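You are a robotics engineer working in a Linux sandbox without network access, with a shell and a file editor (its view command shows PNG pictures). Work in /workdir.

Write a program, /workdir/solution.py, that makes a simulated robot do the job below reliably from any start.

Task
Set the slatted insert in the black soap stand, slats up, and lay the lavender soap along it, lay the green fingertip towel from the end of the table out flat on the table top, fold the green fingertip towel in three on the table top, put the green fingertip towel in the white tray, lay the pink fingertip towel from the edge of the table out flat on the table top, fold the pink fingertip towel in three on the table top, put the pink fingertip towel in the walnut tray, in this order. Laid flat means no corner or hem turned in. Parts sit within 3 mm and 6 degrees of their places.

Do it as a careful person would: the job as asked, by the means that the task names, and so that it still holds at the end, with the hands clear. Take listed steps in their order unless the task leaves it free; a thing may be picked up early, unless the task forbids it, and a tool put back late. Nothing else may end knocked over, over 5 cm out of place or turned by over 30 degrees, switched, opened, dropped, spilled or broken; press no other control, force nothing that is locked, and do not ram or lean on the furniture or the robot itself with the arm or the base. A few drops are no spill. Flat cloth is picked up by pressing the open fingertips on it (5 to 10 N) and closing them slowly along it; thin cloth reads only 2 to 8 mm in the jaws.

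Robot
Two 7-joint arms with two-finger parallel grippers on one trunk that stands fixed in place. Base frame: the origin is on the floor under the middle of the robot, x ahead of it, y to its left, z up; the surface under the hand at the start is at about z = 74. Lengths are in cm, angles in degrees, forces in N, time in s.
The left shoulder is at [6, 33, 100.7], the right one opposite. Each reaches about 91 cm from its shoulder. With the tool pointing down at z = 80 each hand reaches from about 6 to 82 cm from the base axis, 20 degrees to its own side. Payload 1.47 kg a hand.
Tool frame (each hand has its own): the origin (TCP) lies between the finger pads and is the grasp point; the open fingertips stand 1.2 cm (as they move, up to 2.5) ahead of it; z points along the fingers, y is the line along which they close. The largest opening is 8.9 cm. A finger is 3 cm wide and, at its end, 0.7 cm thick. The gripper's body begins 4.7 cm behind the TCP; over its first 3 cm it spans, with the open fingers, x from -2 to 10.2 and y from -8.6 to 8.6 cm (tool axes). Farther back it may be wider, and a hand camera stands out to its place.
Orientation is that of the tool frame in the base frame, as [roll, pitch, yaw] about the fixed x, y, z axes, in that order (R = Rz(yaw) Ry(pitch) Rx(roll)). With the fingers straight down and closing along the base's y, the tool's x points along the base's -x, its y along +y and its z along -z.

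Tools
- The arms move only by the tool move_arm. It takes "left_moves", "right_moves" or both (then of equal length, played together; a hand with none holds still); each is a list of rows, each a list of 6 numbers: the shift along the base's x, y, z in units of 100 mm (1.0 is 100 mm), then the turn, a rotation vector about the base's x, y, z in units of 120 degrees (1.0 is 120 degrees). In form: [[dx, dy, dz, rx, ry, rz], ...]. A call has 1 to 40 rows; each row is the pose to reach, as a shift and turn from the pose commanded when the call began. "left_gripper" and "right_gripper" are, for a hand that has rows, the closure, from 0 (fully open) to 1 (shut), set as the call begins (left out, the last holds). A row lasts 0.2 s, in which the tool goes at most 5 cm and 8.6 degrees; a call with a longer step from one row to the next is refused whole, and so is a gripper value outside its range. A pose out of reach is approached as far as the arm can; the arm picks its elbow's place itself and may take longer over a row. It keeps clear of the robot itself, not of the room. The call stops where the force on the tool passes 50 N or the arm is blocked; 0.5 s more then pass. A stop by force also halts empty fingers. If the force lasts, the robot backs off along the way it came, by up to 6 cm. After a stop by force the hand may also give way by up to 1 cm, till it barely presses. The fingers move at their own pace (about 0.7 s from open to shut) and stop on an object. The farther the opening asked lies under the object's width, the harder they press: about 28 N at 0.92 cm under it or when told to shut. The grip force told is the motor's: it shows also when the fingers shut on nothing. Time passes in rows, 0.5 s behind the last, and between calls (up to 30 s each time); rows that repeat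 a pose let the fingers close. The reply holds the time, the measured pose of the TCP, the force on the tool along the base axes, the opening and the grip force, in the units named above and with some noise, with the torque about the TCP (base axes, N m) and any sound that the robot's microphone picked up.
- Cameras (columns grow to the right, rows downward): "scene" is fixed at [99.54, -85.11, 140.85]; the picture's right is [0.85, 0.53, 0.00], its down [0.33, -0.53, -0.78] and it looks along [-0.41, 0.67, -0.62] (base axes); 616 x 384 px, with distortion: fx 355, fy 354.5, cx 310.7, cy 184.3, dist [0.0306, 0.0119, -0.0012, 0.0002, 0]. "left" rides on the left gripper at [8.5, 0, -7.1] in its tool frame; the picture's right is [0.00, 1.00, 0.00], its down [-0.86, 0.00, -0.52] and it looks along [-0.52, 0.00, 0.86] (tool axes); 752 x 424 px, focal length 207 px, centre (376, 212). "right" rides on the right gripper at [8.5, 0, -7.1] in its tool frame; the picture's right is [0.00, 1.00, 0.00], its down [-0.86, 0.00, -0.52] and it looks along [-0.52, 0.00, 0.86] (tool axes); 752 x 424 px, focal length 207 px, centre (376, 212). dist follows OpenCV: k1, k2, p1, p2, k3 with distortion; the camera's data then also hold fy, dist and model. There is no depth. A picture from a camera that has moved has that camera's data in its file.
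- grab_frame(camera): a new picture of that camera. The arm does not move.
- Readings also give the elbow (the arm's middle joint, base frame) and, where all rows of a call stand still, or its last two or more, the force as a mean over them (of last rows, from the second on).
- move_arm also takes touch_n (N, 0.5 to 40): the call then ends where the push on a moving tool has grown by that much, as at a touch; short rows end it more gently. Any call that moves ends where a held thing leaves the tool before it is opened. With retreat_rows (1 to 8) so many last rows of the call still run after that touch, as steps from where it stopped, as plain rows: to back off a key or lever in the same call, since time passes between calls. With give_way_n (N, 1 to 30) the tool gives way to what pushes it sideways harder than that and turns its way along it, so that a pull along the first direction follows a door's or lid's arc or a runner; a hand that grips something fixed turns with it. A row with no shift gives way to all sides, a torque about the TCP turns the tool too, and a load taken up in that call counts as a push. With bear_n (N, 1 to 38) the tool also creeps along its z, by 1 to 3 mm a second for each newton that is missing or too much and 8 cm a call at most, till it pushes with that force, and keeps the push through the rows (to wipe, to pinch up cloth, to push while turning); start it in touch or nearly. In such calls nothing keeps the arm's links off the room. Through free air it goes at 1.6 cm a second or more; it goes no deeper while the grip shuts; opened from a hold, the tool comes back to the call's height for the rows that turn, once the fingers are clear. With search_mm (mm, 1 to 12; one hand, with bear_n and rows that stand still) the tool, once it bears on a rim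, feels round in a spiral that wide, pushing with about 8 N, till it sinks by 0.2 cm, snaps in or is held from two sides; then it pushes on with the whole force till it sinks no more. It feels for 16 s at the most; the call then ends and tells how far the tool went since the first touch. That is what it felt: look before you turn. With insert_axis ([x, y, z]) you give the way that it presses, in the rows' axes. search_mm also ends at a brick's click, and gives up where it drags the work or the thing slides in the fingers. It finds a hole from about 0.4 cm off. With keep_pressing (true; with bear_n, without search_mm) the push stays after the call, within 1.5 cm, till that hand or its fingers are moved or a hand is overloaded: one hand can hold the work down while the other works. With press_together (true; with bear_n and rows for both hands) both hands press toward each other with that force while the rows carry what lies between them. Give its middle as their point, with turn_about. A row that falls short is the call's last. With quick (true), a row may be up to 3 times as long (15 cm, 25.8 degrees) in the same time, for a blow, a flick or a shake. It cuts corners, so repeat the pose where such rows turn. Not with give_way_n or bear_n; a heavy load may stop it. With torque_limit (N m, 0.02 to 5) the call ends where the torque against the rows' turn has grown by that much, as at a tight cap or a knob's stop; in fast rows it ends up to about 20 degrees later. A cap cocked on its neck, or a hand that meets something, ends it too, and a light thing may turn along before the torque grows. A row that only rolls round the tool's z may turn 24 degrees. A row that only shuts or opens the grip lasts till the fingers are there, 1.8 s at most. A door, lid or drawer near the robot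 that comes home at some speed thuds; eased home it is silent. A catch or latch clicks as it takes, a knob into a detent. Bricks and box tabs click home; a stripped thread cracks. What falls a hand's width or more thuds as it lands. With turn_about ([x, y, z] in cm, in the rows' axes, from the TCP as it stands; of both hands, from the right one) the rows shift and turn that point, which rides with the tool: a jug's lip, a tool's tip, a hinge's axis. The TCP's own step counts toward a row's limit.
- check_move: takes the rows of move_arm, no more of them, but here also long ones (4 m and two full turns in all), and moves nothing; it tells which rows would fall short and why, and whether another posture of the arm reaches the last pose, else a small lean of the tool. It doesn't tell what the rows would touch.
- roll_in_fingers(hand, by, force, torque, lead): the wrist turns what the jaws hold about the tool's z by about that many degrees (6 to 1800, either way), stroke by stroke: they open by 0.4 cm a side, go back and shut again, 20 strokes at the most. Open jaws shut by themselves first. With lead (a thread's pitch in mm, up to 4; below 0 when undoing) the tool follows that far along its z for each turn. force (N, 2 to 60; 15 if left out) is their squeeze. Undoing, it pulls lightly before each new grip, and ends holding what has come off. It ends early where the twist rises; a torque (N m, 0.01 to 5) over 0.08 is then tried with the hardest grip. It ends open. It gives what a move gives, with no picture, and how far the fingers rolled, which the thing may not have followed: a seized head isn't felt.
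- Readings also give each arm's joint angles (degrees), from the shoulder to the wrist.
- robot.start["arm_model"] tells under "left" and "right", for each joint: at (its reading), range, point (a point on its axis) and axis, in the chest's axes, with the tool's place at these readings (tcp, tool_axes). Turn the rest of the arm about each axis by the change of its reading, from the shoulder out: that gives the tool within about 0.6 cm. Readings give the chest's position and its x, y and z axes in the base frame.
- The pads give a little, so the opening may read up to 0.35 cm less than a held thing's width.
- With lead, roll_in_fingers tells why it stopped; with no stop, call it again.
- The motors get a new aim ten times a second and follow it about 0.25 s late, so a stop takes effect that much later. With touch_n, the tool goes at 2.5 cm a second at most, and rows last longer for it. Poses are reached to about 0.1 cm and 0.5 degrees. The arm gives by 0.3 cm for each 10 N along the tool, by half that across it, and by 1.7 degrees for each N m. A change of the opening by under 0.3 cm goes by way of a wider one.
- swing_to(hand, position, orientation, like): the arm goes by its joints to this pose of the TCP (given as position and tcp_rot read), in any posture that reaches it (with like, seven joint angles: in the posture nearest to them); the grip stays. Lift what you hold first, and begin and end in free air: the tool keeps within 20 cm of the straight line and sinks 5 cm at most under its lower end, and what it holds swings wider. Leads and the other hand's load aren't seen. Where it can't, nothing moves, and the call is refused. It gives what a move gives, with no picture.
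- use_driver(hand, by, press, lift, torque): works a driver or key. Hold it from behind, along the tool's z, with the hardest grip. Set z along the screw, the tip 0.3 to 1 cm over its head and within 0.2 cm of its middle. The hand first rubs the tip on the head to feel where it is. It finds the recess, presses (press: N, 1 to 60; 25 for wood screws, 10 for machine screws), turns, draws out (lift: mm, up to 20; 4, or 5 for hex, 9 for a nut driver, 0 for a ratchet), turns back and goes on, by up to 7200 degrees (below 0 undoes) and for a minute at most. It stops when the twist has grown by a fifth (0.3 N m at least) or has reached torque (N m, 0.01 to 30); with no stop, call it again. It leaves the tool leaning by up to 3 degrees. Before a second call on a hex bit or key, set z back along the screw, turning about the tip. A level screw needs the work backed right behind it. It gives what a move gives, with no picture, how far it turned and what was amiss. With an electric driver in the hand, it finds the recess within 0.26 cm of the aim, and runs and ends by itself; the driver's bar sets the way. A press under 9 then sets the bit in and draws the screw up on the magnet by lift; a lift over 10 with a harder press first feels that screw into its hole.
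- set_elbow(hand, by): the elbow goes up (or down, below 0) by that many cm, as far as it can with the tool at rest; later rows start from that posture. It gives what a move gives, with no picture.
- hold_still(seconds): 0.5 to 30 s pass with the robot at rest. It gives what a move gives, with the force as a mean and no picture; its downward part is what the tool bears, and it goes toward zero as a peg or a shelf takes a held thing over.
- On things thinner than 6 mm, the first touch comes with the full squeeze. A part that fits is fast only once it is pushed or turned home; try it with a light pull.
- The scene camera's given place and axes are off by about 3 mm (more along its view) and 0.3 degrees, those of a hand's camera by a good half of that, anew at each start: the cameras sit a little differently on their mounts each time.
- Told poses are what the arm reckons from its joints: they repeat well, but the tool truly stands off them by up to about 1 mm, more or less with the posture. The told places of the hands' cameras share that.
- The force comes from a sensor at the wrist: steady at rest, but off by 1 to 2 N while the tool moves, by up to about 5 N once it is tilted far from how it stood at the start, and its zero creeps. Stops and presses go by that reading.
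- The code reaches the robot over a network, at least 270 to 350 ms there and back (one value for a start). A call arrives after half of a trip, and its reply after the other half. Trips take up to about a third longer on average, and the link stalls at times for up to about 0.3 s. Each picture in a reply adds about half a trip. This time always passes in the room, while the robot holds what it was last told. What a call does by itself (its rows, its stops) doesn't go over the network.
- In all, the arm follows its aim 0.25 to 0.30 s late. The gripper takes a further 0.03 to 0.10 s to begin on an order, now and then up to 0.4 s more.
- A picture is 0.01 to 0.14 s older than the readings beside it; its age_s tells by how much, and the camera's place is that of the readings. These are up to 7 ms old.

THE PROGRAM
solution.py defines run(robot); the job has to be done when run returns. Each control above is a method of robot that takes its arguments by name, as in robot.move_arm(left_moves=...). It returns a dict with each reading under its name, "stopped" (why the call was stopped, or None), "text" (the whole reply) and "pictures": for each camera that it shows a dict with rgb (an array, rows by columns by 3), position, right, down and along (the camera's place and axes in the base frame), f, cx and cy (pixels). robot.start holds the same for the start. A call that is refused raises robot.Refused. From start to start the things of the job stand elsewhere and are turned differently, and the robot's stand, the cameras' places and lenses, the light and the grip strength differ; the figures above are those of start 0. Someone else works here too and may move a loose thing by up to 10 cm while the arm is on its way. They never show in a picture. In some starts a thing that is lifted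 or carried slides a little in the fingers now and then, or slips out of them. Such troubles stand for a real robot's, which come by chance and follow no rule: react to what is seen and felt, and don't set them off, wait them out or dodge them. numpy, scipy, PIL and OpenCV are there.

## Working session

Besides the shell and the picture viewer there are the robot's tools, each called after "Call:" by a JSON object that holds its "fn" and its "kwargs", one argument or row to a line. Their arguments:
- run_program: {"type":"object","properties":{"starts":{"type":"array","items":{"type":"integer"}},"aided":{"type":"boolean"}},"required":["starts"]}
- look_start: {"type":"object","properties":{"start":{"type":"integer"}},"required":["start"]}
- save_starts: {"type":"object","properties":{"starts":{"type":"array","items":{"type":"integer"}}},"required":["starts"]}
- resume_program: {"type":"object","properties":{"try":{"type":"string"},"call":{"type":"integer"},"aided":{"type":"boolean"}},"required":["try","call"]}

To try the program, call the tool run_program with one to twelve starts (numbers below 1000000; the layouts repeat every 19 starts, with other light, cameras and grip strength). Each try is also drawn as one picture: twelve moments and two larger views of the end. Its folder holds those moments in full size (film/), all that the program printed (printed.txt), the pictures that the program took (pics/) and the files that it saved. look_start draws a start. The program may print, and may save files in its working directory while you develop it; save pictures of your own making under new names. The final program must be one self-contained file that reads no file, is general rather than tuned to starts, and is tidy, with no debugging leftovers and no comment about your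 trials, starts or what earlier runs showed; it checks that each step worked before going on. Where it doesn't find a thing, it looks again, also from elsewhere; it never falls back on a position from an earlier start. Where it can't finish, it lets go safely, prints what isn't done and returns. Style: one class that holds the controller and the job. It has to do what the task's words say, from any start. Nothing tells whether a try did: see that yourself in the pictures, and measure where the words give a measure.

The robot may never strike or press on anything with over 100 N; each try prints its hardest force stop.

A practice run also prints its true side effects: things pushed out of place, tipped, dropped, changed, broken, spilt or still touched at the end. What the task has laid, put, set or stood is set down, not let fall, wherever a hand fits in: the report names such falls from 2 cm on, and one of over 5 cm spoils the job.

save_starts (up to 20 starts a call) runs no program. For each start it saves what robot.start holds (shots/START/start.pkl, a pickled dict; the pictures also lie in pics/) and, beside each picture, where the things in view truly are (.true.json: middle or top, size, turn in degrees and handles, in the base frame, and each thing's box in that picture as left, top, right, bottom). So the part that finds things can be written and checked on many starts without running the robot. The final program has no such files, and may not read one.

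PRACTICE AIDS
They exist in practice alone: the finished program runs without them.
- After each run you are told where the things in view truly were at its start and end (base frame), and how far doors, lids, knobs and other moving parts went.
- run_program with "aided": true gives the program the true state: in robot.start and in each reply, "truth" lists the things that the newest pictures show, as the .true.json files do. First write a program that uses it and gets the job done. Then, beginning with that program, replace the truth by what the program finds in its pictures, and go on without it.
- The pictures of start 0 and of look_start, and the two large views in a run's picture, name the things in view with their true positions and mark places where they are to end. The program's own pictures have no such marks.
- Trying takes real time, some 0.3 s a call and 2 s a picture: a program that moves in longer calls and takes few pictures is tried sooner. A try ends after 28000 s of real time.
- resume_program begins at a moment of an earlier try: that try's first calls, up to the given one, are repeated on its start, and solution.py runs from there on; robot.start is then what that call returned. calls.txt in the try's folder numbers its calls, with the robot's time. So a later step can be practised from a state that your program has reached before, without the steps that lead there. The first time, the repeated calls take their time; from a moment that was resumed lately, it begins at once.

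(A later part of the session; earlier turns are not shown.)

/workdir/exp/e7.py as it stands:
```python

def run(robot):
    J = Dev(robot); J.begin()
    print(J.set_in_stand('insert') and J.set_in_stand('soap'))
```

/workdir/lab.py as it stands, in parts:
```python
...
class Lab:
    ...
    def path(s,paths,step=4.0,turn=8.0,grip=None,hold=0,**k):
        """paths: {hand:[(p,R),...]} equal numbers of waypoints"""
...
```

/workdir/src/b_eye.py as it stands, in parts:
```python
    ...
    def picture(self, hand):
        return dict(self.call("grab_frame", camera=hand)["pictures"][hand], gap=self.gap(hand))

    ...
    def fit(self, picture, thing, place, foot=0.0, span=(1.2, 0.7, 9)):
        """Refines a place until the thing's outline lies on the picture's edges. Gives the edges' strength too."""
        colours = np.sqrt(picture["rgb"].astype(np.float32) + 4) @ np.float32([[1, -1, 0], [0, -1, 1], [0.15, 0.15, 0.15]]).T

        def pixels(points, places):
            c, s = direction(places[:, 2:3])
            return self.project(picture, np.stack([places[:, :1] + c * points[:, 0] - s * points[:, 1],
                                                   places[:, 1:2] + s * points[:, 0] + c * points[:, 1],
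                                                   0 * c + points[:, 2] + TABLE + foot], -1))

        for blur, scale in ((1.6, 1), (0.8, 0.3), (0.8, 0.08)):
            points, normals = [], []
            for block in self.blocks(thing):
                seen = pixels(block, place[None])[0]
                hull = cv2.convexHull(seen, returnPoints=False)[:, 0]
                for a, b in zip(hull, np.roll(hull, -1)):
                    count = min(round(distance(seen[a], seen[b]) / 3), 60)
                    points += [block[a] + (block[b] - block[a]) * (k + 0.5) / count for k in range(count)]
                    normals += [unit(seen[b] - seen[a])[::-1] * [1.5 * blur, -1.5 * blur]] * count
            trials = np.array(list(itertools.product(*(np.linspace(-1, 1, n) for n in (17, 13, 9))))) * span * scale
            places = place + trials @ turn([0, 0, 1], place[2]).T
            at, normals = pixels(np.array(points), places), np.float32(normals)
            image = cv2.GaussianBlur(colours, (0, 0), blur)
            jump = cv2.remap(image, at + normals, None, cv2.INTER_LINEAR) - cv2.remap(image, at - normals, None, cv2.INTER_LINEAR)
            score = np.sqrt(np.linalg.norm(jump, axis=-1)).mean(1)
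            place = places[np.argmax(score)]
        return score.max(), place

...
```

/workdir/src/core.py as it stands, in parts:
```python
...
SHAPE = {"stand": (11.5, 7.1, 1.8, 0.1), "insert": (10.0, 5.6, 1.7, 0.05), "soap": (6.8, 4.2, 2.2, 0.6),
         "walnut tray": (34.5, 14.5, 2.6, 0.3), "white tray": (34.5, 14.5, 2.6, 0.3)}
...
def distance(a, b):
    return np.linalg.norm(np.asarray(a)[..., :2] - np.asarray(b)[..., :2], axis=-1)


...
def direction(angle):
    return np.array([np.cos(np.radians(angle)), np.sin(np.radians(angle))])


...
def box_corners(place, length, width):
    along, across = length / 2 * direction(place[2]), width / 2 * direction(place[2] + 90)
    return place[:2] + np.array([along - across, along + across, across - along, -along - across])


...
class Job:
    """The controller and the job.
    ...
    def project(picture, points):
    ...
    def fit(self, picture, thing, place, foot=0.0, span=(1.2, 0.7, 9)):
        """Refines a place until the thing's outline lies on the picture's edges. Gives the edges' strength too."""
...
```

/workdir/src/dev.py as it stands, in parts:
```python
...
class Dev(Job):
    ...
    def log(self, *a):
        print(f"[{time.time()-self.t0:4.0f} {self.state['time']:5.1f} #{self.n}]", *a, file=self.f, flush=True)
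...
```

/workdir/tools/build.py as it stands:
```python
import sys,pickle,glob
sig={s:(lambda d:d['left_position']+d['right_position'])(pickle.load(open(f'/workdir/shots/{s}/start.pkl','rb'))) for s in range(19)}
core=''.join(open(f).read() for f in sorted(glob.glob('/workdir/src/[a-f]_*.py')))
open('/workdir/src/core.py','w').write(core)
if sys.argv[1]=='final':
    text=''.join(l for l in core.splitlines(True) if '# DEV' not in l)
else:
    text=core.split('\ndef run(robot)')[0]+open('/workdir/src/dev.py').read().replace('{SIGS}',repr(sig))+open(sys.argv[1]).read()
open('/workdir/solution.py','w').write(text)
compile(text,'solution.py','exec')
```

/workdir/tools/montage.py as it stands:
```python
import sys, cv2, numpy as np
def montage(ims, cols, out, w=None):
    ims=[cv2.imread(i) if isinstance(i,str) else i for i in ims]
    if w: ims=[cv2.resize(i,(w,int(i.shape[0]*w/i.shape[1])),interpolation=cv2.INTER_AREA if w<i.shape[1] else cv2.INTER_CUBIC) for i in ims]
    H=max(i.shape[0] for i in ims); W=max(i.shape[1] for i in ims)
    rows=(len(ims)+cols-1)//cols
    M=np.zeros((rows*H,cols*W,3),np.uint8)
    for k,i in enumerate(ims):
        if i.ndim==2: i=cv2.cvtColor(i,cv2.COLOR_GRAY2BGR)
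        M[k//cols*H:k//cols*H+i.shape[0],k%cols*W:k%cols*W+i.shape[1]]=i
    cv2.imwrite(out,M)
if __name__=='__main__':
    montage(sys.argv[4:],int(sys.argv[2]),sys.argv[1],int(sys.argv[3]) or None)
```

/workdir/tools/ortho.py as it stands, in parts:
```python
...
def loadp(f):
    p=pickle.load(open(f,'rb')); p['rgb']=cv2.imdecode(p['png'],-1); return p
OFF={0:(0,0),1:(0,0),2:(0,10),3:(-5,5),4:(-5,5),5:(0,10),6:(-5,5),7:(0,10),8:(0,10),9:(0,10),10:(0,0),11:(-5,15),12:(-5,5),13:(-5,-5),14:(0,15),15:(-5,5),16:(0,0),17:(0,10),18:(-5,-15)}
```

View /workdir/view/a.png

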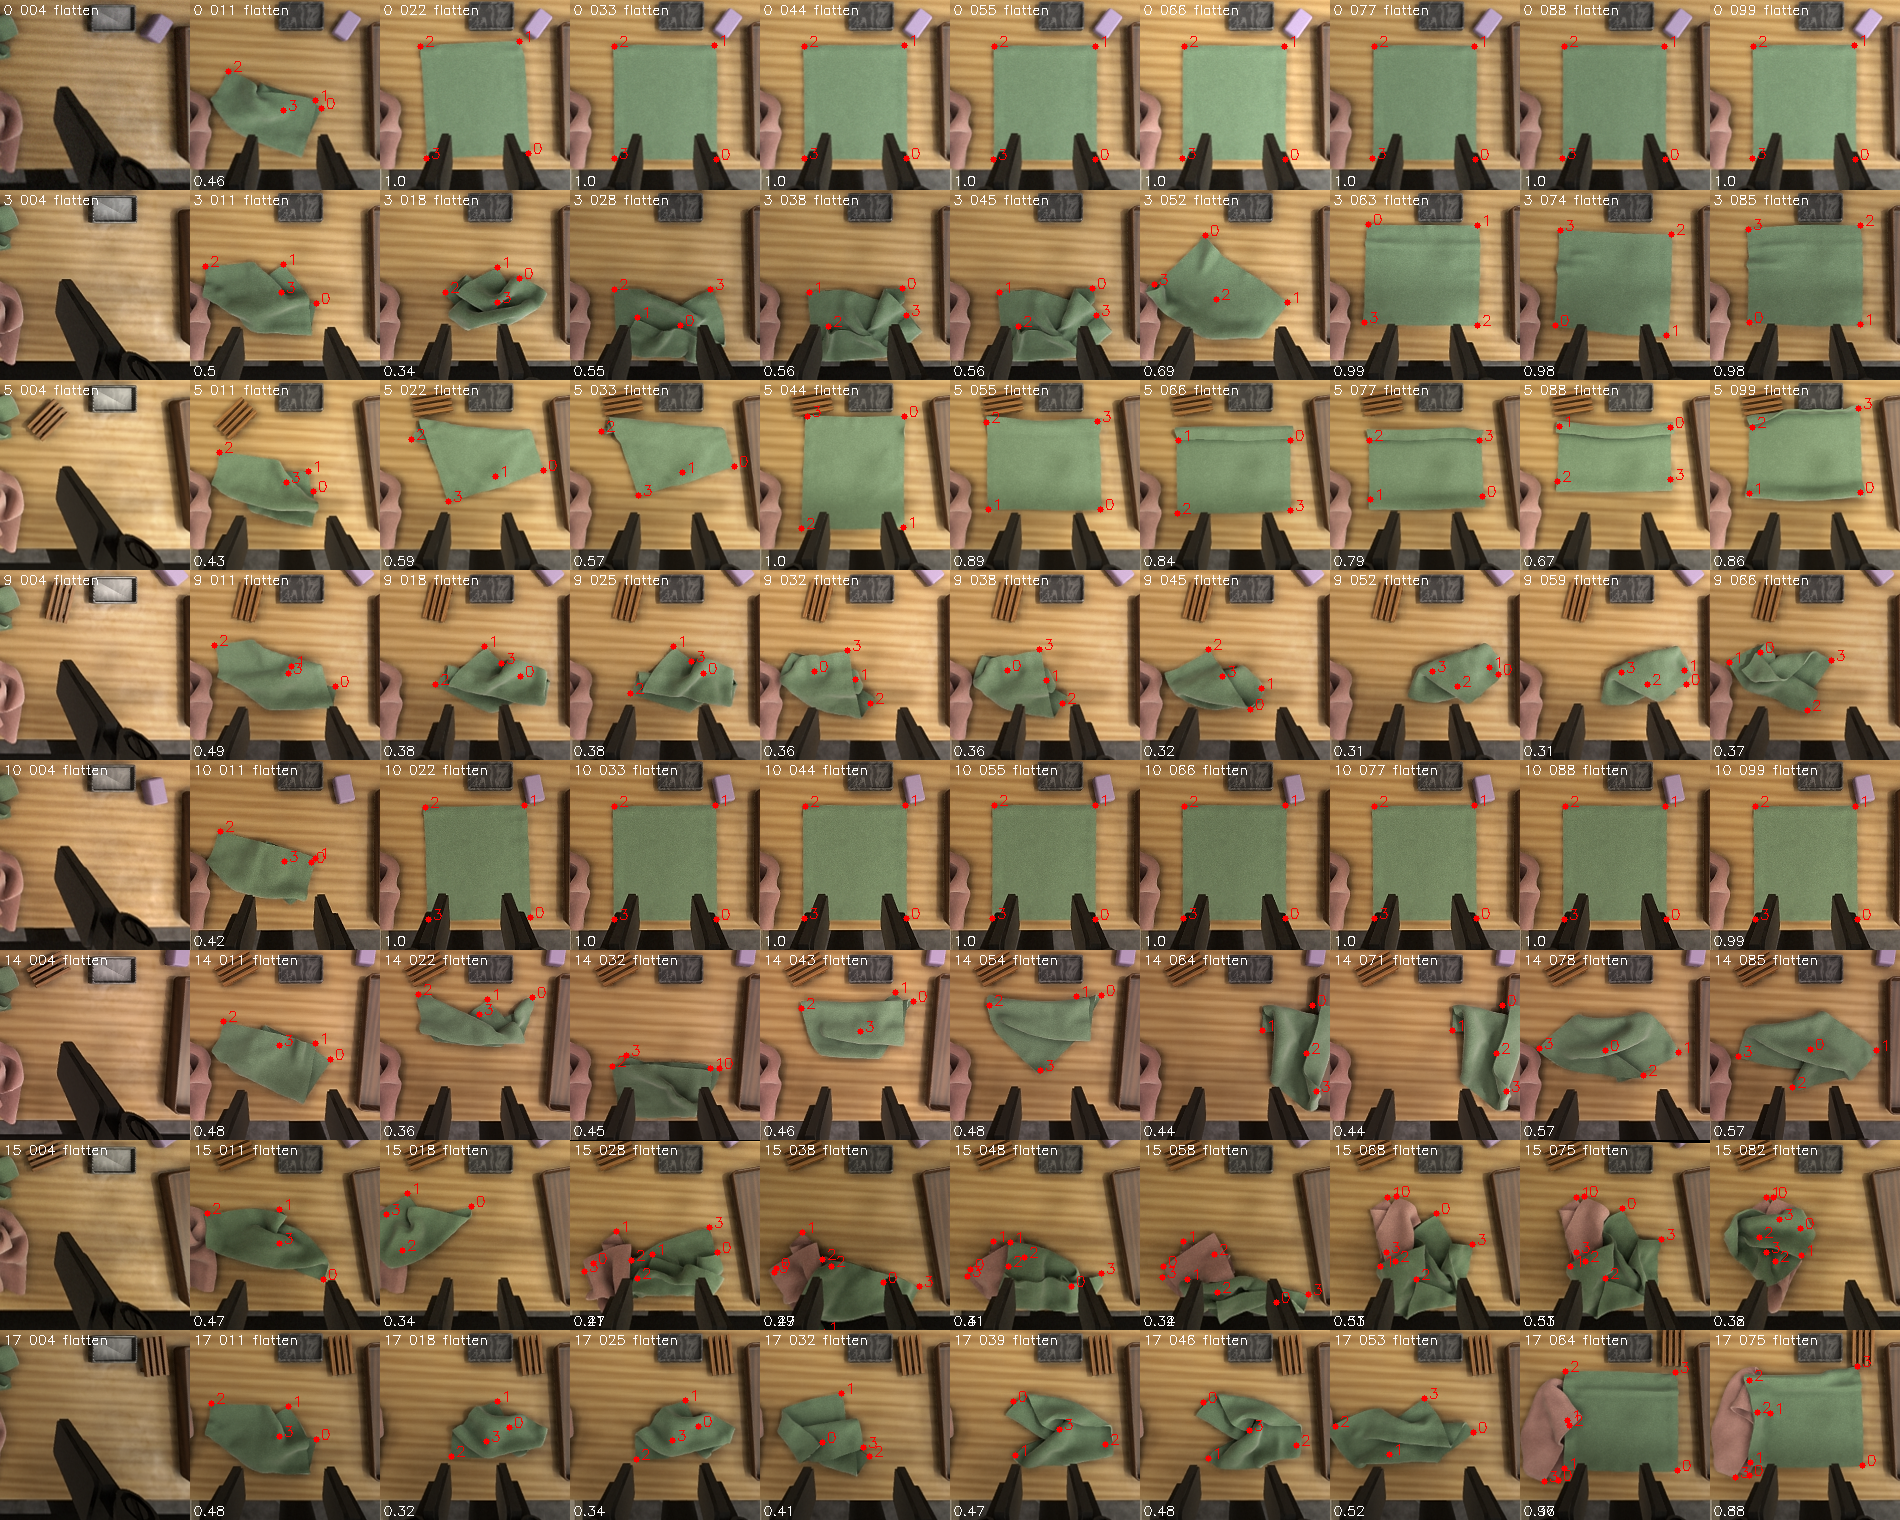

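```bash
cd /workdir; cat tools/t_over.py; cat tools/ortho.py | head -30; for s in 26 27 33 36; do echo == $s; grep -E "close|held|rest|in stand|plan" runs/009_start$s/log.txt | head -14 | cut -c1-150; done; ls runs/008_start0 runs/009_start26
```

```text
import sys,glob,time,re; sys.path.insert(0,'tools'); sys.path.insert(0,'src')
from ortho import loadp,OFF
from core import *
np.set_printoptions(precision=1,suppress=True,linewidth=170,legacy='1.25')
for d in sys.argv[1:]:
    J=Job.__new__(Job); J.places={}; J.bounds=None; J.log=lambda *a:print('',a[1],a[2],a[3],end=';'); J.travel=lambda *a:None
    s=int(re.search(r'start(\d+)',d).group(1))
    P=[dict(loadp(f),gap=8.88) for f in sorted(glob.glob(d+'/p*.pkl'))[:2]]; J.picture=lambda h:P[h=='right']
    J.look_around('stand','insert','soap','walnut tray','white tray','green','pink'); J.find_free_area('pink')
    print('\n  ->',s,OFF[s%19],np.round(J.bounds,1),J.middle, J.places['pink'][:,1].min().round(1))
import numpy as np, cv2, json, pickle
def load(path):
    if path.endswith('.pkl'): return pickle.load(open(path,'rb'))
    p=json.load(open(path.replace('.png','.json'))); p['rgb']=cv2.imread(path)[:,:,::-1].copy(); return p
def project(p,P):
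    P=np.asarray(P,float)-np.array(p['position']); z=P@np.array(p['along'])
    x=P@np.array(p['right'])/z; y=P@np.array(p['down'])/z
    if 'dist' in p:
        k1,k2,p1,p2,k3=p['dist']; r=x*x+y*y; g=1+k1*r+k2*r*r+k3*r**3
        x,y=x*g+2*p1*x*y+p2*(r+2*x*x),y*g+p1*(r+2*y*y)+2*p2*x*y
    return np.stack([p['cx']+p['f']*x,p['cy']+p.get('fy',p['f'])*y],-1),z
def ortho(p,c,half=25,res=0.1,z=74.4):
    """up = +x, left = +y"""
    n=int(2*half/res); u=(np.arange(n)+.5)*res-half
    X,Y=np.meshgrid(c[0]-u,c[1]-u,indexing='ij')
    uv,d=project(p,np.stack([X,Y,np.full_like(X,z)],-1)); uv[d<=0]=-10
    return cv2.remap(p['rgb'],(uv[...,0]-.5).astype('f4'),(uv[...,1]-.5).astype('f4'),cv2.INTER_CUBIC)[:,:,::-1].copy()
def mark(im,c,pts,half=25,res=0.1,col=(0,0,255)):
    for k,q in enumerate(pts):
        xy=(int((c[1]-q[1]+half)/res),int((c[0]-q[0]+half)/res)); cv2.circle(im,xy,3,col,-1); cv2.putText(im,str(k),(xy[0]+4,xy[1]),0,.5,col,1)
def loadp(f):
    p=pickle.load(open(f,'rb')); p['rgb']=cv2.imdecode(p['png'],-1); return p
OFF={0:(0,0),1:(0,0),2:(0,10),3:(-5,5),4:(-5,5),5:(0,10),6:(-5,5),7:(0,10),8:(0,10),9:(0,10),10:(0,0),11:(-5,15),12:(-5,5),13:(-5,-5),14:(0,15),15:(-5,5),16:(0,0),17:(0,10),18:(-5,-15)}
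== 26
[  31  10.4 #5] plan insert left inf False
[  46  32.2 #10] mv travel<look_closely 12 L[76.3, 11.9, 8.4] F[0.4, -0.1, 0.0] g8.88 R[42.1, -33.0, 25.0] F[0.3, 0.1, 0.1] g8.88 
[  47  32.2 #11] pic left look_closely<set_in_stand<run []
[  47  32.2 #11] close insert 0.74 [76.74 12.58 54.64] [76.33 11.11 55.  ]
[  47  32.2 #11] plan insert left 26 False
[  49  34.8 #12] mv travel<look_closely 3 L[77.1, 14.6, 9.6] F[0.3, 0.1, 0.3] g8.88 R[41.9, -33.1, 24.9] F[0.3, -0.2, -0.2] g8.88 
[  50  34.8 #13] pic left look_closely<set_in_stand<run []
[  50  34.8 #13] close insert 1.14 [76.74 14.05 55.18] [76.72 14.02 55.18]
[  63  50.9 #21] plan insert left 0 True
[  65  54.6 #22] mv travel<look_closely 14 L[66.9, 1.5, 9.0] F[0.4, -0.1, -0.1] g8.88 R[42.0, -33.1, 25.0] F[0.1, -0.4, 0.4] g8.88 
[  66  54.6 #23] pic left look_closely<inspect_stand<set_in_stand []
[  66  54.6 #23] close stand 1.01 [ 66.99   1.73 -89.64] [ 67.    1.5 -90. ]
[  66  54.6 #23] in stand insert 0.52 [ 0.41 -0.33 -0.31]
[  69  58.7 #24] mv travel<look_closely 13 L[46.6, 14.0, 9.0] F[0.2, -0.4, 0.4] g8.88 R[42.0, -33.0, 25.1] F[0.0, -0.3, -0.2] g8.88 
== 27
[  31  10.2 #5] plan insert left inf False
[  45  31.9 #10] mv travel<look_closely 9 L[76.1, 13.3, 8.2] F[-0.1, 0.1, -0.1] g8.83 R[42.0, -32.2, 25.0] F[-0.2, 0.1, 0.1] g8.83 
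[  46  31.9 #11] pic left look_closely<set_in_stand<run []
[  46  31.9 #11] close insert 1.06 [ 76.45  12.51 -72.43] [ 76.44  13.5  -70.  ]
[  47  31.9 #11] plan insert left 14 False
[  48  34.5 #12] mv travel<look_closely 4 L[76.6, 12.0, 9.3] F[0.0, 0.0, -0.1] g8.83 R[42.0, -32.3, 25.0] F[-0.3, 0.0, 0.1] g8.83 
[  49  34.5 #13] pic left look_closely<set_in_stand<run []
[  49  34.5 #13] close insert 1.06 [ 76.46  12.52 -72.43] [ 76.46  12.5  -72.43]
[  61  50.6 #21] plan insert left 0 True
[  64  54.0 #22] mv travel<look_closely 13 L[67.2, 1.7, 9.0] F[0.0, -0.7, -0.2] g8.88 R[42.0, -32.2, 25.0] F[-0.1, -0.2, 0.1] g8.83 
[  65  54.0 #23] pic left look_closely<inspect_stand<set_in_stand []
[  65  54.0 #23] close stand 0.87 [ 67.03   1.67 -90.18] [ 67.25   1.75 -90.  ]
[  65  54.0 #23] in stand insert 0.53 [ 0.39 -0.5   0.36]
[  67  58.1 #24] mv travel<look_closely 13 L[46.6, 5.8, 9.0] F[-0.1, -0.5, -0.3] g8.88 R[42.0, -32.2, 25.0] F[0.1, 0.0, 0.2] g8.83 
== 33
[  31  10.2 #5] plan insert left 0 True
[  37  22.6 #6] mv travel<look_closely 14 L[67.0, 6.4, 9.0] F[-0.2, -0.1, -0.2] g8.87 R[42.0, -26.9, 24.9] F[0.1, 0.1, 0.2] g8.87 
[  38  22.6 #7] pic left look_closely<inspect_stand<set_in_stand []
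[  38  22.6 #7] close stand 0.96 [ 66.99   6.79 -89.64] [ 67.    6.5 -90. ]
[  38  22.6 #7] in stand insert 0.47 [ 0.41 -0.4   0.18]
[  40  25.6 #8] mv travel<look_closely 6 L[67.2, 23.8, 9.0] F[-0.6, -0.3, -0.2] g8.87 R[42.0, -27.0, 25.0] F[-0.1, 0.0, 0.3] g8.87 
[  41  25.6 #9] pic left look_closely<set_in_stand<run []
[  41  25.6 #9] close insert 1.05 [ 67.09  23.26 -61.26] [ 67.25  23.75 -60.  ]
[  49  34.3 #14] held 0.93 [-0.06 -0.02  0.21]
[  53  39.0 #16] rest 0.050000000000000044
[  55  42.2 #18] plan insert left 0 True
[  56  43.7 #19] mv travel<look_closely 3 L[67.0, 6.7, 9.0] F[0.0, -0.2, -0.3] g8.87 R[42.0, -27.0, 25.0] F[-0.1, -0.2, 0.3] g8.87 
[  57  43.7 #20] pic left look_closely<inspect_stand<set_in_stand []
[  57  43.7 #20] close stand 0.93 [ 66.96   6.8  -89.64] [ 66.99   6.79 -89.64]
== 36
[  31  10.0 #5] plan insert right 0 True
[  37  22.2 #6] mv travel<look_closely 13 L[42.0, 44.1, 25.1] F[0.5, -0.1, -0.1] g8.87 R[66.7, 1.6, 9.0] F[-0.1, -0.2, 0.0] g8.87 
[  38  22.2 #7] pic right look_closely<inspect_stand<set_in_stand []
[  38  22.2 #7] close stand 0.9 [ 66.99   1.39 -89.82] [ 66.75   1.5  -90.  ]
[  38  22.2 #7] in stand insert 0.49 [-0.65  0.53 -0.49]
[  41  26.5 #8] mv travel<look_closely 13 L[42.0, 44.0, 25.0] F[0.1, 0.3, 0.2] g8.87 R[65.3, -8.8, 9.1] F[-0.5, 0.2, 0.1] g8.87 
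[  42  26.5 #9] pic right look_closely<set_in_stand<run []
[  42  26.5 #9] close insert 1.07 [65.13 -8.95  6.58] [65.25 -8.75  5.  ]
[  51  36.1 #14] held 0.93 [-0.02 -0.21 -0.45]
[  55  40.8 #16] rest -0.029962684494901692
[  57  43.9 #18] plan insert left 0 True
[  59  48.3 #19] mv travel<look_closely 13 L[66.9, 1.4, 9.0] F[-0.1, 0.0, -0.1] g8.87 R[42.1, -31.9, 25.2] F[0.0, 0.2, 0.2] g8.87 
[  61  48.3 #20] pic left look_closely<inspect_stand<set_in_stand []
[  61  48.3 #20] close stand 0.82 [ 66.98   1.67 -89.64] [ 66.99   1.39 -89.82]
runs/008_start0:
calls.txt
film
film.png
log.txt
p004_left.pkl
p005_right.pkl
p007_left.pkl
p008_right.pkl
p010_right.pkl
p016_right.pkl
p020_right.pkl
p022_right.pkl
p028_right.pkl
p030_right.pkl
p032_right.pkl
p035_right.pkl
p039_right.pkl
p042_right.pkl
p048_right.pkl
p050_right.pkl
p052_right.pkl
p055_right.pkl
p059_right.pkl
pics
printed.txt
solution.py

runs/009_start26:
calls.txt
film
film.png
log.txt
p004_left.pkl
p005_right.pkl
p011_left.pkl
p013_left.pkl
p023_left.pkl
p025_left.pkl
p030_left.pkl
p039_left.pkl
p041_left.pkl
p046_left.pkl
p052_left.pkl
p054_left.pkl
p061_left.pkl
p068_left.pkl
p075_left.pkl
p082_left.pkl
p089_left.pkl
p096_left.pkl
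p103_left.pkl
p110_left.pkl
p117_left.pkl
p124_left.pkl
p131_left.pkl
pics
printed.txt
solution.py
```

```bash
cd /workdir; cat > tools/t_bias.py <<'E'
import sys,glob,re; sys.path.insert(0,'tools'); sys.path.insert(0,'src')
from ortho import loadp,OFF
from core import *
np.set_printoptions(precision=2,suppress=True,linewidth=170,legacy='1.25')
J=Job.__new__(Job)
for d in sys.argv[1:]:
    print('==',d); n=0
    for f in sorted(glob.glob(d+'/p*.pkl'))[2:]:
        p=loadp(f); who=p['who']; T={t['name']:t for t in p['truth']}
        hand='left' if 'left' in f else 'right'
        R=Rotation.from_euler('xyz',p['state'][hand+'_tcp_rot'],degrees=True).as_matrix()
        out=[]
        for name,thing in (('soap stand','stand'),('slatted insert','insert'),('lavender soap','soap')):
            if name not in T: continue
            t=T[name]; c=np.array(t['centre'])
            if distance(c,p['state'][hand+'_position'])>3: continue
            if thing=='stand' and who[0]=='seat_part': continue
            place=np.r_[c[:2],t['yaw']]; foot=t['foot_top_z'][0]-74
            s,q=J.fit(p,thing,place,foot,(0.6,0.5,4)); e=q-place
            out.append(f"{thing} foot {foot:.1f} s{s:.2f} tool-err {(R.T@np.r_[e[:2],0])[:2]} {e[2]:.1f}")
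        if out: print(f[-14:],who[0],' | '.join(out)); n+=1
        if n>=6: break
E
python3 tools/build.py exp/e7.py; python3 tools/t_bias.py runs/009*
```

```text
== runs/009_start19
p007_right.pkl look_closely insert foot 0.0 s1.03 tool-err [ 0.03 -0.02] 0.2
p017_right.pkl look_closely stand foot 0.0 s0.92 tool-err [ 0.01 -0.04] 0.2
p019_right.pkl look_closely insert foot 0.0 s1.05 tool-err [0.02 0.05] 0.1
p027_right.pkl look_closely stand foot 0.0 s0.94 tool-err [ 0.05 -0.04] 0.1
p031_right.pkl look_closely stand foot 0.0 s0.93 tool-err [ 0.05 -0.06] 0.2
p033_right.pkl look_closely insert foot 0.0 s1.03 tool-err [0.   0.02] 0.0
== runs/009_start24
/p007_left.pkl look_closely stand foot 0.0 s1.01 tool-err [0.1  0.02] -0.1
/p009_left.pkl look_closely insert foot 0.0 s1.19 tool-err [0.16 0.01] 0.4
/p014_left.pkl seat_part insert foot 3.8 s1.06 tool-err [0.22 0.  ] 0.3
/p020_left.pkl look_closely stand foot 0.0 s1.00 tool-err [ 0.07 -0.  ] 0.1 | insert foot 1.0 s1.44 tool-err [0.16 0.06] 0.5
/p026_left.pkl look_closely soap foot 0.0 s1.40 tool-err [0.11 0.06] 0.5
/p028_left.pkl look_closely stand foot 0.0 s1.00 tool-err [0.04 0.  ] 0.2 | insert foot 1.0 s1.46 tool-err [0.17 0.05] 0.4
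== runs/009_start26
/p013_left.pkl look_closely insert foot 0.0 s1.14 tool-err [-0.03  0.06] 0.1
/p023_left.pkl look_closely stand foot 0.0 s1.01 tool-err [-0.22  0.01] 0.4
/p025_left.pkl look_closely insert foot 0.0 s1.15 tool-err [-0.11  0.05] 0.5
/p030_left.pkl seat_part insert foot 3.3 s1.01 tool-err [-0.17  0.02] 0.2
/p039_left.pkl look_closely stand foot 0.0 s1.00 tool-err [-0.28 -0.03] 0.2
/p041_left.pkl look_closely insert foot 0.0 s1.19 tool-err [-0.11  0.08] 0.2
== runs/009_start27
/p011_left.pkl look_closely insert foot 0.0 s1.06 tool-err [ 0.12 -0.01] -0.4
/p013_left.pkl look_closely insert foot 0.0 s1.06 tool-err [ 0.09 -0.03] -0.5
/p023_left.pkl look_closely stand foot 0.0 s0.87 tool-err [-0.17 -0.04] -0.2
/p025_left.pkl look_closely insert foot 0.0 s1.02 tool-err [0.1  0.01] -0.2
/p030_left.pkl seat_part insert foot 3.8 s0.91 tool-err [ 0.02 -0.02] -0.7
/p036_left.pkl look_closely stand foot 0.0 s0.89 tool-err [-0.17 -0.03] 0.2 | insert foot 1.0 s1.33 tool-err [ 0.08 -0.01] -0.7
== runs/009_start29
/p011_left.pkl look_closely insert foot 0.0 s1.01 tool-err [ 0.05 -0.19] 0.7
p013_right.pkl look_closely insert foot 0.0 s0.99 tool-err [-0.12 -0.05] 0.5
p023_right.pkl look_closely stand foot 0.0 s0.92 tool-err [-0.19 -0.01] 0.0
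p025_right.pkl look_closely insert foot 0.0 s1.11 tool-err [-0.3  0. ] 0.0
p030_right.pkl seat_part insert foot 3.7 s1.04 tool-err [-0.27 -0.08] -0.3
p036_right.pkl look_closely stand foot 0.0 s0.93 tool-err [-0.2  -0.01] 0.0 | insert foot 1.0 s1.25 tool-err [-0.23  0.03] 0.3
== runs/009_start33
/p007_left.pkl look_closely stand foot 0.0 s0.96 tool-err [-0.29  0.01] 0.2
/p009_left.pkl look_closely insert foot 0.0 s1.05 tool-err [-0.23  0.02] -0.2
/p014_left.pkl seat_part insert foot 3.8 s0.93 tool-err [-0.16 -0.03] -0.4
/p020_left.pkl look_closely stand foot 0.0 s0.93 tool-err [-0.31  0.04] 0.4 | insert foot 1.0 s1.25 tool-err [-0.06  0.07] -0.2
p022_right.pkl look_closely stand foot 0.0 s0.98 tool-err [0.18 0.02] 0.1 | insert foot 1.0 s1.28 tool-err [ 0.02 -0.01] -0.4
/p029_left.pkl look_closely stand foot 0.0 s0.92 tool-err [-0.36  0.03] 0.5 | insert foot 1.0 s1.24 tool-err [-0.13  0.06] -0.3
== runs/009_start36
p007_right.pkl look_closely stand foot 0.0 s0.90 tool-err [-0.11 -0.01] 0.2
p009_right.pkl look_closely insert foot 0.0 s1.08 tool-err [ 0.03 -0.04] 0.6
p014_right.pkl seat_part insert foot 3.8 s0.93 tool-err [-0.11 -0.02] -0.2
/p020_left.pkl look_closely stand foot 0.0 s0.82 tool-err [-0.17  0.01] 0.3 | insert foot 1.0 s1.21 tool-err [0.13 0.05] 0.1
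p022_right.pkl look_closely soap foot 0.0 s1.19 tool-err [-0.    0.03] 0.7
/p032_left.pkl look_closely stand foot 0.0 s0.83 tool-err [-0.23 -0.01] 0.7 | insert foot 1.0 s1.22 tool-err [0.16 0.03] 0.2
== runs/009_start37
p010_right.pkl look_closely stand foot 0.0 s1.02 tool-err [0.01 0.19] 0.1
p012_right.pkl look_closely insert foot 0.0 s0.98 tool-err [-0.09  0.23] 0.2
p017_right.pkl seat_part insert foot 3.7 s1.10 tool-err [0.  0.2] 0.5
p023_right.pkl look_closely stand foot 0.0 s1.01 tool-err [0.04 0.2 ] 0.1 | insert foot 1.0 s1.28 tool-err [-0.08  0.23] -0.4
p025_right.pkl look_closely stand foot 0.0 s1.03 tool-err [0.01 0.19] 0.1 | insert foot 1.0 s1.29 tool-err [-0.08  0.22] -0.4
p032_right.pkl look_closely stand foot 0.0 s1.01 tool-err [0.03 0.21] 0.1 | insert foot 1.0 s1.29 tool-err [-0.09  0.24] -0.4
```

```bash
cd /workdir; cat > /tmp/v.py <<'E'
import sys,glob,re; sys.path.insert(0,'tools'); sys.path.insert(0,'src')
from ortho import loadp,OFF
from montage import montage
from core import *
J=Job.__new__(Job); ims=[]
for f in ['runs/009_start27/p023_left.pkl','runs/009_start27/p036_left.pkl','runs/009_start36/p020_left.pkl','runs/009_start26/p023_left.pkl','runs/009_start29/p023_right.pkl','runs/009_start37/p023_right.pkl']:
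    p=loadp(f); T={t['name']:t for t in p['truth']}; t=T['soap stand']; place=np.r_[t['centre'][:2],t['yaw']]
    s,q=J.fit(p,'stand',place,0,(0.6,0.5,4))
    c=J.project(p,np.r_[place[:2],75]); x0,y0=int(c[0]-55),int(c[1]-75); k=4
    im=cv2.resize((255*(p['rgb'][y0:y0+140,x0:x0+110,::-1]/255.)**0.6).astype('u1'),None,fx=k,fy=k,interpolation=cv2.INTER_CUBIC)
    for pl,col in ((place,(0,255,0)),(q,(0,0,255))):
        for z in (74,75.8):
            for u in J.project(p,np.c_[box_corners(pl,11.5,7.1),[z]*4]): cv2.circle(im,(int((u[0]+.5-x0)*k),int((u[1]+.5-y0)*k)),2,col,-1)
    ims.append(im)
montage(ims,3,'view/a.png')
E
python3 /tmp/v.py
```

```text
(no output)
```

View /workdir/view/a.png

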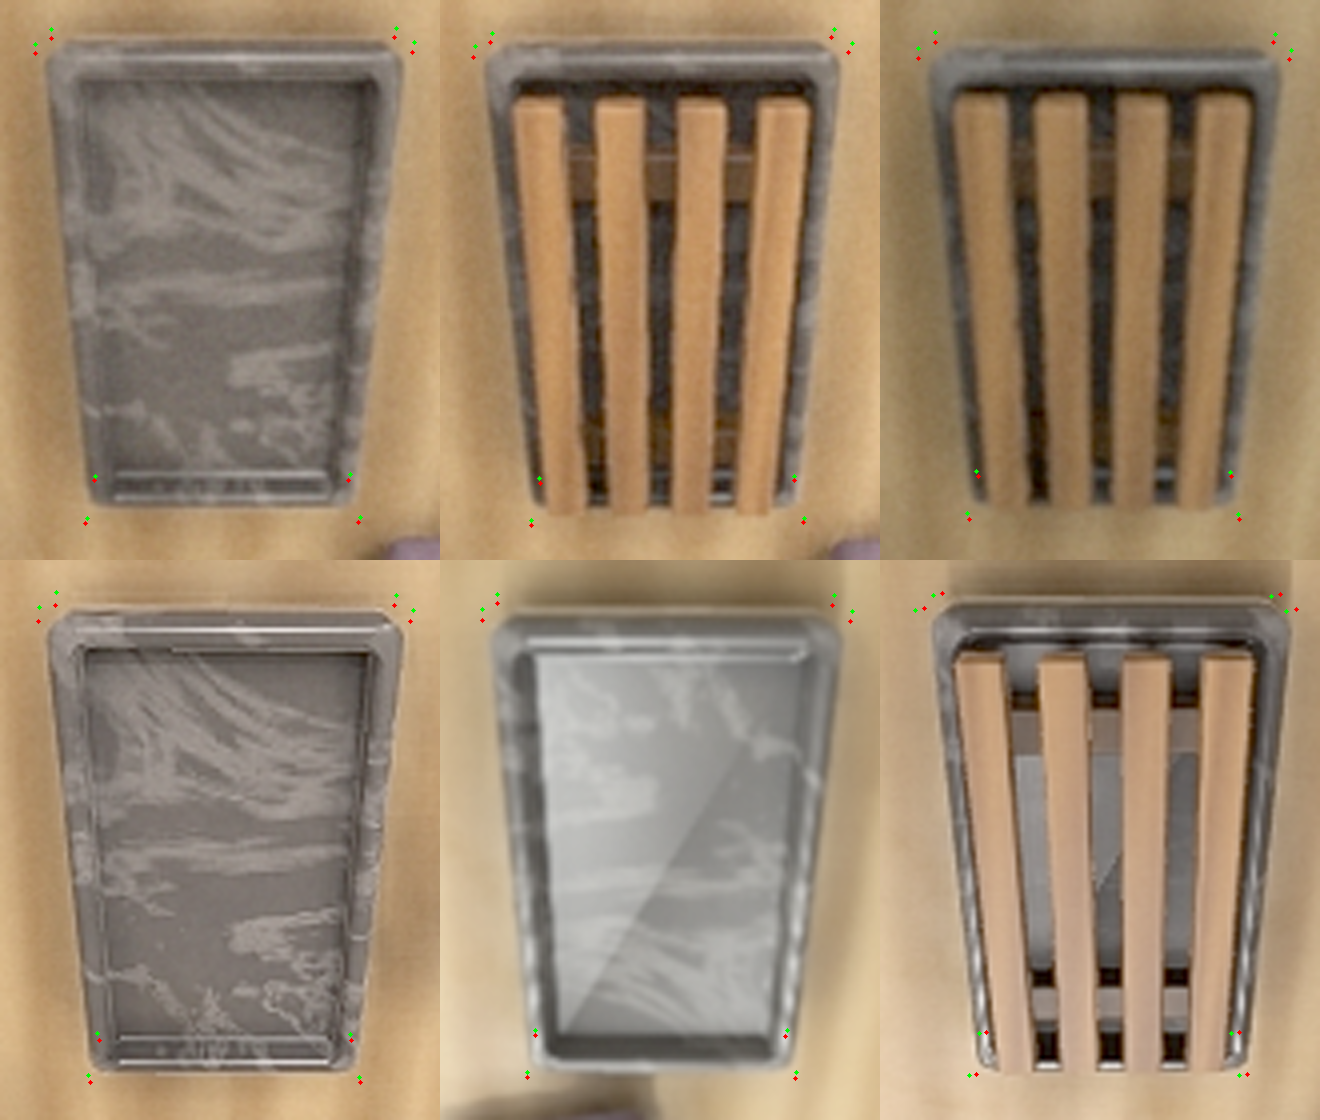

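```bash
cd /workdir; cat > /tmp/v.py <<'E'
import sys,glob,re; sys.path.insert(0,'tools'); sys.path.insert(0,'src')
from ortho import loadp,OFF
import core
from core import *
np.set_printoptions(precision=2,suppress=True,linewidth=170,legacy='1.25')
J=Job.__new__(Job)
D=[]
for d in sorted(glob.glob('runs/009*')):
    for f in sorted(glob.glob(d+'/p*.pkl'))[2:]:
        p=loadp(f); T={t['name']:t for t in p['truth']}
        if 'inspect_stand' in p['who'] and 'slatted insert' in T and distance(T['slatted insert']['centre'],T['soap stand']['centre'])<1:
            D.append((p,T,'left' if 'left' in f else 'right')); break
def err(p,T,hand,name,thing,foot):
    R=Rotation.from_euler('xyz',p['state'][hand+'_tcp_rot'],degrees=True).as_matrix()
    t=T[name]; place=np.r_[t['centre'][:2],t['yaw']]; s,q=J.fit(p,thing,place,foot,(0.6,0.5,4))
    return s,(R.T@np.r_[(q-place)[:2],0])[:2]
I=[err(*d,'slatted insert','insert',1.0)[1] for d in D]
for shape in [(11.5,7.1,1.8,.1),(11.5,7.1,1.8,.3),(11.5,7.1,1.8,.5),(11.5,7.1,1.8,.7),(11.3,7.0,1.8,.3),(11.2,7.0,1.8,.3),(11.3,7.0,1.8,.5),(11.1,6.9,1.8,.2),(11.3,7.0,1.6,.3)]:
    core.SHAPE['stand']=shape
    r=[err(*d,'soap stand','stand',0) for d in D]
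    print(shape,round(np.mean([x[0] for x in r]),3),np.array([x[1][0]-i[0] for x,i in zip(r,I)]),np.array([x[1][1]-i[1] for x,i in zip(r,I)]))
E
python3 /tmp/v.py
```

```text
(11.5, 7.1, 1.8, 0.1) 0.943 [-0.15 -0.09 -0.2  -0.25  0.03 -0.25 -0.31  0.12] [ 0.02 -0.06 -0.03 -0.02 -0.04 -0.03 -0.04 -0.03]
(11.5, 7.1, 1.8, 0.3) 1.007 [-0.16 -0.1  -0.19 -0.22  0.03 -0.22 -0.33 -0.  ] [ 0.01 -0.06 -0.03 -0.01 -0.04 -0.04 -0.04 -0.02]
(11.5, 7.1, 1.8, 0.5) 1.027 [-0.13 -0.09 -0.15 -0.2  -0.14 -0.2  -0.3   0.03] [ 0.02 -0.06 -0.05 -0.03 -0.03 -0.04 -0.05 -0.03]
(11.5, 7.1, 1.8, 0.7) 1.002 [-0.12 -0.06 -0.14 -0.18 -0.12 -0.19 -0.28  0.03] [-0.28 -0.06 -0.05 -0.04 -0.02 -0.04 -0.05 -0.1 ]
(11.3, 7.0, 1.8, 0.3) 1.016 [-0.07 -0.03 -0.1  -0.14 -0.07 -0.14 -0.24  0.1 ] [-0.3  -0.06 -0.05 -0.03 -0.03 -0.04 -0.05 -0.02]
(11.2, 7.0, 1.8, 0.3) 1.009 [-0.02  0.01 -0.05 -0.1  -0.04 -0.11 -0.23  0.14] [-0.3  -0.06 -0.05 -0.03 -0.03 -0.04 -0.05 -0.02]
(11.3, 7.0, 1.8, 0.5) 0.998 [-0.03  0.01 -0.07 -0.12 -0.05 -0.12 -0.25  0.12] [-0.27 -0.06 -0.05 -0.05 -0.01 -0.04 -0.06 -0.1 ]
(11.1, 6.9, 1.8, 0.2) 1.003 [ 0.02  0.05 -0.01 -0.07 -0.01 -0.08 -0.19  0.16] [-0.26 -0.06 -0.05 -0.03 -0.02 -0.04 -0.05 -0.09]
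(11.3, 7.0, 1.6, 0.3) 0.996 [-0.07 -0.7  -0.1  -0.17 -0.09 -0.17 -0.28  0.08] [-0.27 -0.07 -0.05 -0.04 -0.02 -0.04 -0.06 -0.1 ]
```

```bash
cd /workdir; cat > /tmp/v.py <<'E'
import sys,glob,re; sys.path.insert(0,'tools'); sys.path.insert(0,'src')
from ortho import loadp,OFF
import core
from core import *
np.set_printoptions(precision=2,suppress=True,linewidth=170,legacy='1.25')
J=Job.__new__(Job)
def err(p,T,hand,name,thing):
    R=Rotation.from_euler('xyz',p['state'][hand+'_tcp_rot'],degrees=True).as_matrix()
    t=T[name]; place=np.r_[t['centre'][:2],t['yaw']]; s,q=J.fit(p,thing,place,t['foot_top_z'][0]-74,(0.6,0.5,4))
    return s,(R.T@np.r_[(q-place)[:2],0])[:2]
D=[];F=[];H=[]
for d in sorted(glob.glob('runs/009*')):
    e=h=g=None
    for f in sorted(glob.glob(d+'/p*.pkl'))[2:]:
        p=loadp(f); T={t['name']:t for t in p['truth']}; hand='left' if 'left' in f else 'right'
        if 'inspect_stand' in p['who'] and h is None: e=(p,T,hand)
        elif 'seat_part' in p['who'] and h is None: h=(p,T,hand)
        elif 'inspect_stand' in p['who'] and hand==h[2] and distance(T.get('slatted insert',{'centre':[0,0]})['centre'],T['soap stand']['centre'])<1: g=(p,T,hand); break
    D.append(e);H.append(h);F.append(g)
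I=[err(*d,'slatted insert','insert')[1] for d in H]; I2=[err(*d,'slatted insert','insert')[1] for d in F]
print('held',np.array(I)[:,0],'seated',np.array(I2)[:,0])
for shape in [(11.5,7.1,1.8,.1),(11.5,7.1,1.8,.4),(11.5,7.1,1.8,.55),(11.3,7.1,1.8,.3),(11.3,7.1,1.8,.45),(11.2,7.1,1.8,.3),(11.1,7.1,1.8,.3),(11.1,7.0,1.8,.3),(11.0,7.0,1.8,.2)]:
    core.SHAPE['stand']=shape
    r=[err(*d,'soap stand','stand') for d in D]
    print(shape,round(np.mean([x[0] for x in r]),3),np.array([x[1][0]-i[0] for x,i in zip(r,I)]),np.array([x[1][1]-i[1] for x,i in zip(r,I)]))
E
python3 /tmp/v.py
```

```text
Traceback (most recent call last):
  File "/tmp/v.py", line 20, in <module>
    I=[err(*d,'slatted insert','insert')[1] for d in H]; I2=[err(*d,'slatted insert','insert')[1] for d in F]
                                                             ~~~^^^^^^^^^^^^^^^^^^^^^^^^^^^^^^
TypeError: Value after * must be an iterable, not NoneType
```

```bash
cd /workdir; sed -i "s/; I2=.*$//; s/,'seated',np.array(I2)\[:,0\]//" /tmp/v.py; python3 /tmp/v.py
```

```text
held [-0.11  0.22 -0.17  0.02 -0.27 -0.16 -0.11  0.  ]
(11.5, 7.1, 1.8, 0.1) 0.956 [ 0.16 -0.12 -0.05 -0.19  0.07 -0.13  0.    0.  ] [-0.01  0.02 -0.01 -0.02  0.06  0.04  0.01 -0.01]
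(11.5, 7.1, 1.8, 0.4) 1.029 [ 0.19 -0.16 -0.07 -0.15 -0.06 -0.12 -0.16  0.04] [-0.04  0.02 -0.03  0.    0.08  0.04  0.01  0.01]
(11.5, 7.1, 1.8, 0.55) 1.033 [ 0.2  -0.15 -0.05 -0.12 -0.06 -0.1  -0.16  0.07] [-0.06  0.02 -0.03 -0.01  0.07  0.03 -0.01  0.02]
(11.3, 7.1, 1.8, 0.3) 1.034 [ 0.24 -0.11 -0.02 -0.06 -0.02 -0.06 -0.13  0.14] [-0.02  0.02 -0.03 -0.01  0.07  0.04  0.01 -0.  ]
(11.3, 7.1, 1.8, 0.45) 1.035 [ 0.08 -0.09  0.01 -0.08  0.23 -0.06 -0.37  0.14] [-0.05  0.02 -0.03 -0.01  0.08  0.03  0.    0.01]
(11.2, 7.1, 1.8, 0.3) 1.034 [ 0.11 -0.07  0.02 -0.05  0.01 -0.03 -0.33  0.17] [-0.02  0.02 -0.03 -0.01  0.07  0.03  0.01  0.  ]
(11.1, 7.1, 1.8, 0.3) 1.031 [ 0.12 -0.03  0.05 -0.    0.29  0.   -0.32  0.07] [-0.02  0.02 -0.03 -0.01  0.07  0.04  0.01  0.  ]
(11.1, 7.0, 1.8, 0.3) 1.028 [ 0.13 -0.03  0.05 -0.    0.29  0.   -0.33  0.07] [-0.07  0.02 -0.03 -0.01  0.07  0.03 -0.02 -0.08]
(11.0, 7.0, 1.8, 0.2) 1.027 [ 0.17 -0.21  0.12  0.03  0.32 -0.16  0.11  0.1 ] [-0.05  0.02 -0.02 -0.01  0.07  0.03  0.01  0.01]
```

```bash
cd /workdir; cat >> /tmp/v.py <<'E'
import matplotlib; 
E
sed -i '/^for shape/,$d' /tmp/v.py; cat >> /tmp/v.py <<'E'
for (p,T,hand),i in zip(D,I):
    R=Rotation.from_euler('xyz',p['state'][hand+'_tcp_rot'],degrees=True).as_matrix()
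    c=np.r_[T['soap stand']['centre'][:2],75.6]
    ax=np.r_[direction(T['soap stand']['yaw']),0]; ax*=np.sign(ax@R[:,0]); ay=np.cross([0,0,-1],ax)
    im=cv2.GaussianBlur(p['rgb'].astype('f4'),(0,0),0.6); out=[]
    for a,b,h,w in ((ax,ay,5.75,2.3),(-ax,ay,5.75,2.3),(ay,ax,3.55,4),(-ay,ax,3.55,4)):
        s=np.arange(-1,1,.02); t=np.linspace(-w,w,40)
        px=J.project(p,c+(h+s)[:,None,None]*a+t[None,:,None]*b)
        v=cv2.remap(im,px,None,cv2.INTER_LINEAR).mean(1)
        ch=np.log(v[:,0]+4)-np.log(v[:,2]+4); d=v[:,0]-v[:,2]; br=v[:,1]
        out.append([s[np.argmax(np.gradient(ndimage.gaussian_filter1d(q,3)))] for q in (ch,d)])
    o=np.array(out)
    print(hand[0],'held err',i,'near',o[0],'far',o[1],'centre',(o[0]-o[1])/2,'len',o[0]+o[1],'| y',(o[2]-o[3])/2,'wid',o[2]+o[3])
E
python3 /tmp/v.py
```

```text
held [-0.11  0.22 -0.17  0.02 -0.27 -0.16 -0.11  0.  ]
r held err [-0.11 -0.05] near [0.28 0.04] far [0.24 0.14] centre [ 0.02 -0.05] len [0.52 0.18] | y [-0.09 -0.06] wid [-0.1   0.04]
l held err [0.22 0.  ] near [0.34 0.24] far [-0.3  -0.14] centre [0.32 0.19] len [0.04 0.1 ] | y [0.06 0.02] wid [-0.08 -0.04]
l held err [-0.17  0.02] near [ 0.04 -0.06] far [-0.12  0.04] centre [ 0.08 -0.05] len [-0.08 -0.02] | y [ 0.06 -0.01] wid [-0.16 -0.1 ]
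l held err [ 0.02 -0.02] near [-0.08  0.02] far [-0.32 -0.16] centre [0.12 0.09] len [-0.4  -0.14] | y [ 0.02 -0.03] wid [-0.24 -0.18]
r held err [-0.27 -0.08] near [ 0.04 -0.16] far [0.2  0.16] centre [-0.08 -0.16] len [0.24 0.  ] | y [-0.02 -0.02] wid [-0.24 -0.12]
l held err [-0.16 -0.03] near [-0.16 -0.08] far [0.02 0.14] centre [-0.09 -0.11] len [-0.14  0.06] | y [0.03 0.  ] wid [-0.18 -0.08]
r held err [-0.11 -0.02] near [ 0.14 -0.08] far [0.32 0.26] centre [-0.09 -0.17] len [0.46 0.18] | y [-0.02 -0.01] wid [-0.2  -0.06]
r held err [0.  0.2] near [0.22 0.04] far [-0.06  0.02] centre [0.14 0.01] len [0.16 0.06] | y [0.18 0.2 ] wid [-0.24 -0.04]
```

```bash
cd /workdir; python3 - <<'E'
s=open('src/b_eye.py').read()
s=s.replace('''        colours = np.sqrt(picture["rgb"].astype(np.float32) + 4) @ np.float32([[1, -1, 0], [0, -1, 1], [0.15, 0.15, 0.15]]).T
''','''        colours = np.sqrt(picture["rgb"].astype(np.float32) + 4) @ np.float32([[1, -1, 0], [0, -1, 1], [0.15, 0.15, 0.15]]).T
        if thing == "stand":    # its rim glints, so only the change from grey to wood counts
            colours = picture["rgb"].astype(np.float32) @ np.float32([[0.03, 0, -0.03]] * 3).T
''')
open('src/b_eye.py','w').write(s)
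E
python3 tools/build.py exp/e7.py; sed -i '/^for (p,T,hand),i in zip/,$d' /tmp/v.py; cat >> /tmp/v.py <<'E'
for shape in [(11.5,7.1,1.8,.1),(11.5,7.1,1.8,.3),(11.5,7.1,1.8,.4),(11.5,7.1,1.8,.55),(11.4,7.1,1.8,.3),(11.3,7.1,1.8,.3),(11.2,7.1,1.8,.3)]:
    core.SHAPE['stand']=shape
    r=[err(*d,'soap stand','stand') for d in D]
    print(shape,np.array([x[0] for x in r]).mean().round(3),np.array([x[1][0]-i[0] for x,i in zip(r,I)]),np.array([x[1][1]-i[1] for x,i in zip(r,I)]))
print([round(x[0],2) for x in r])
E
python3 /tmp/v.py
```

```text
held [-0.11  0.22 -0.17  0.02 -0.27 -0.16 -0.11  0.  ]
(11.5, 7.1, 1.8, 0.1) 1.086 [-0.07 -0.16 -0.07 -0.19 -0.09 -0.12 -0.19 -0.1 ] [-0.01  0.02 -0.03 -0.03  0.06  0.04  0.01 -0.  ]
(11.5, 7.1, 1.8, 0.3) 1.161 [-0.04 -0.16 -0.07 -0.15 -0.07 -0.12 -0.17 -0.1 ] [-0.01  0.02 -0.03 -0.01  0.07  0.03  0.01 -0.  ]
(11.5, 7.1, 1.8, 0.4) 1.176 [-0.04 -0.15 -0.06 -0.15 -0.06 -0.12 -0.16 -0.12] [-0.01  0.02 -0.03 -0.01  0.07  0.04  0.01 -0.01]
(11.5, 7.1, 1.8, 0.55) 1.175 [-0.04 -0.15 -0.05 -0.12 -0.06 -0.1  -0.15 -0.11] [-0.01  0.02 -0.03 -0.01  0.07  0.04  0.01 -0.01]
(11.4, 7.1, 1.8, 0.3) 1.176 [-0.03 -0.13 -0.02 -0.11 -0.04 -0.09 -0.14 -0.08] [-0.01  0.02 -0.03 -0.02  0.07  0.03  0.01 -0.  ]
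(11.3, 7.1, 1.8, 0.3) 1.18 [ 0.   -0.11  0.01 -0.06 -0.02 -0.06 -0.1  -0.06] [-0.01  0.02 -0.03 -0.02  0.07  0.03  0.01 -0.  ]
(11.2, 7.1, 1.8, 0.3) 1.171 [ 0.03 -0.07  0.03 -0.05  0.01 -0.04 -0.06 -0.03] [-0.01  0.02 -0.03 -0.01  0.07  0.03  0.01 -0.  ]
[1.04, 1.2, 1.39, 1.24, 1.18, 1.22, 0.9, 1.2]
```

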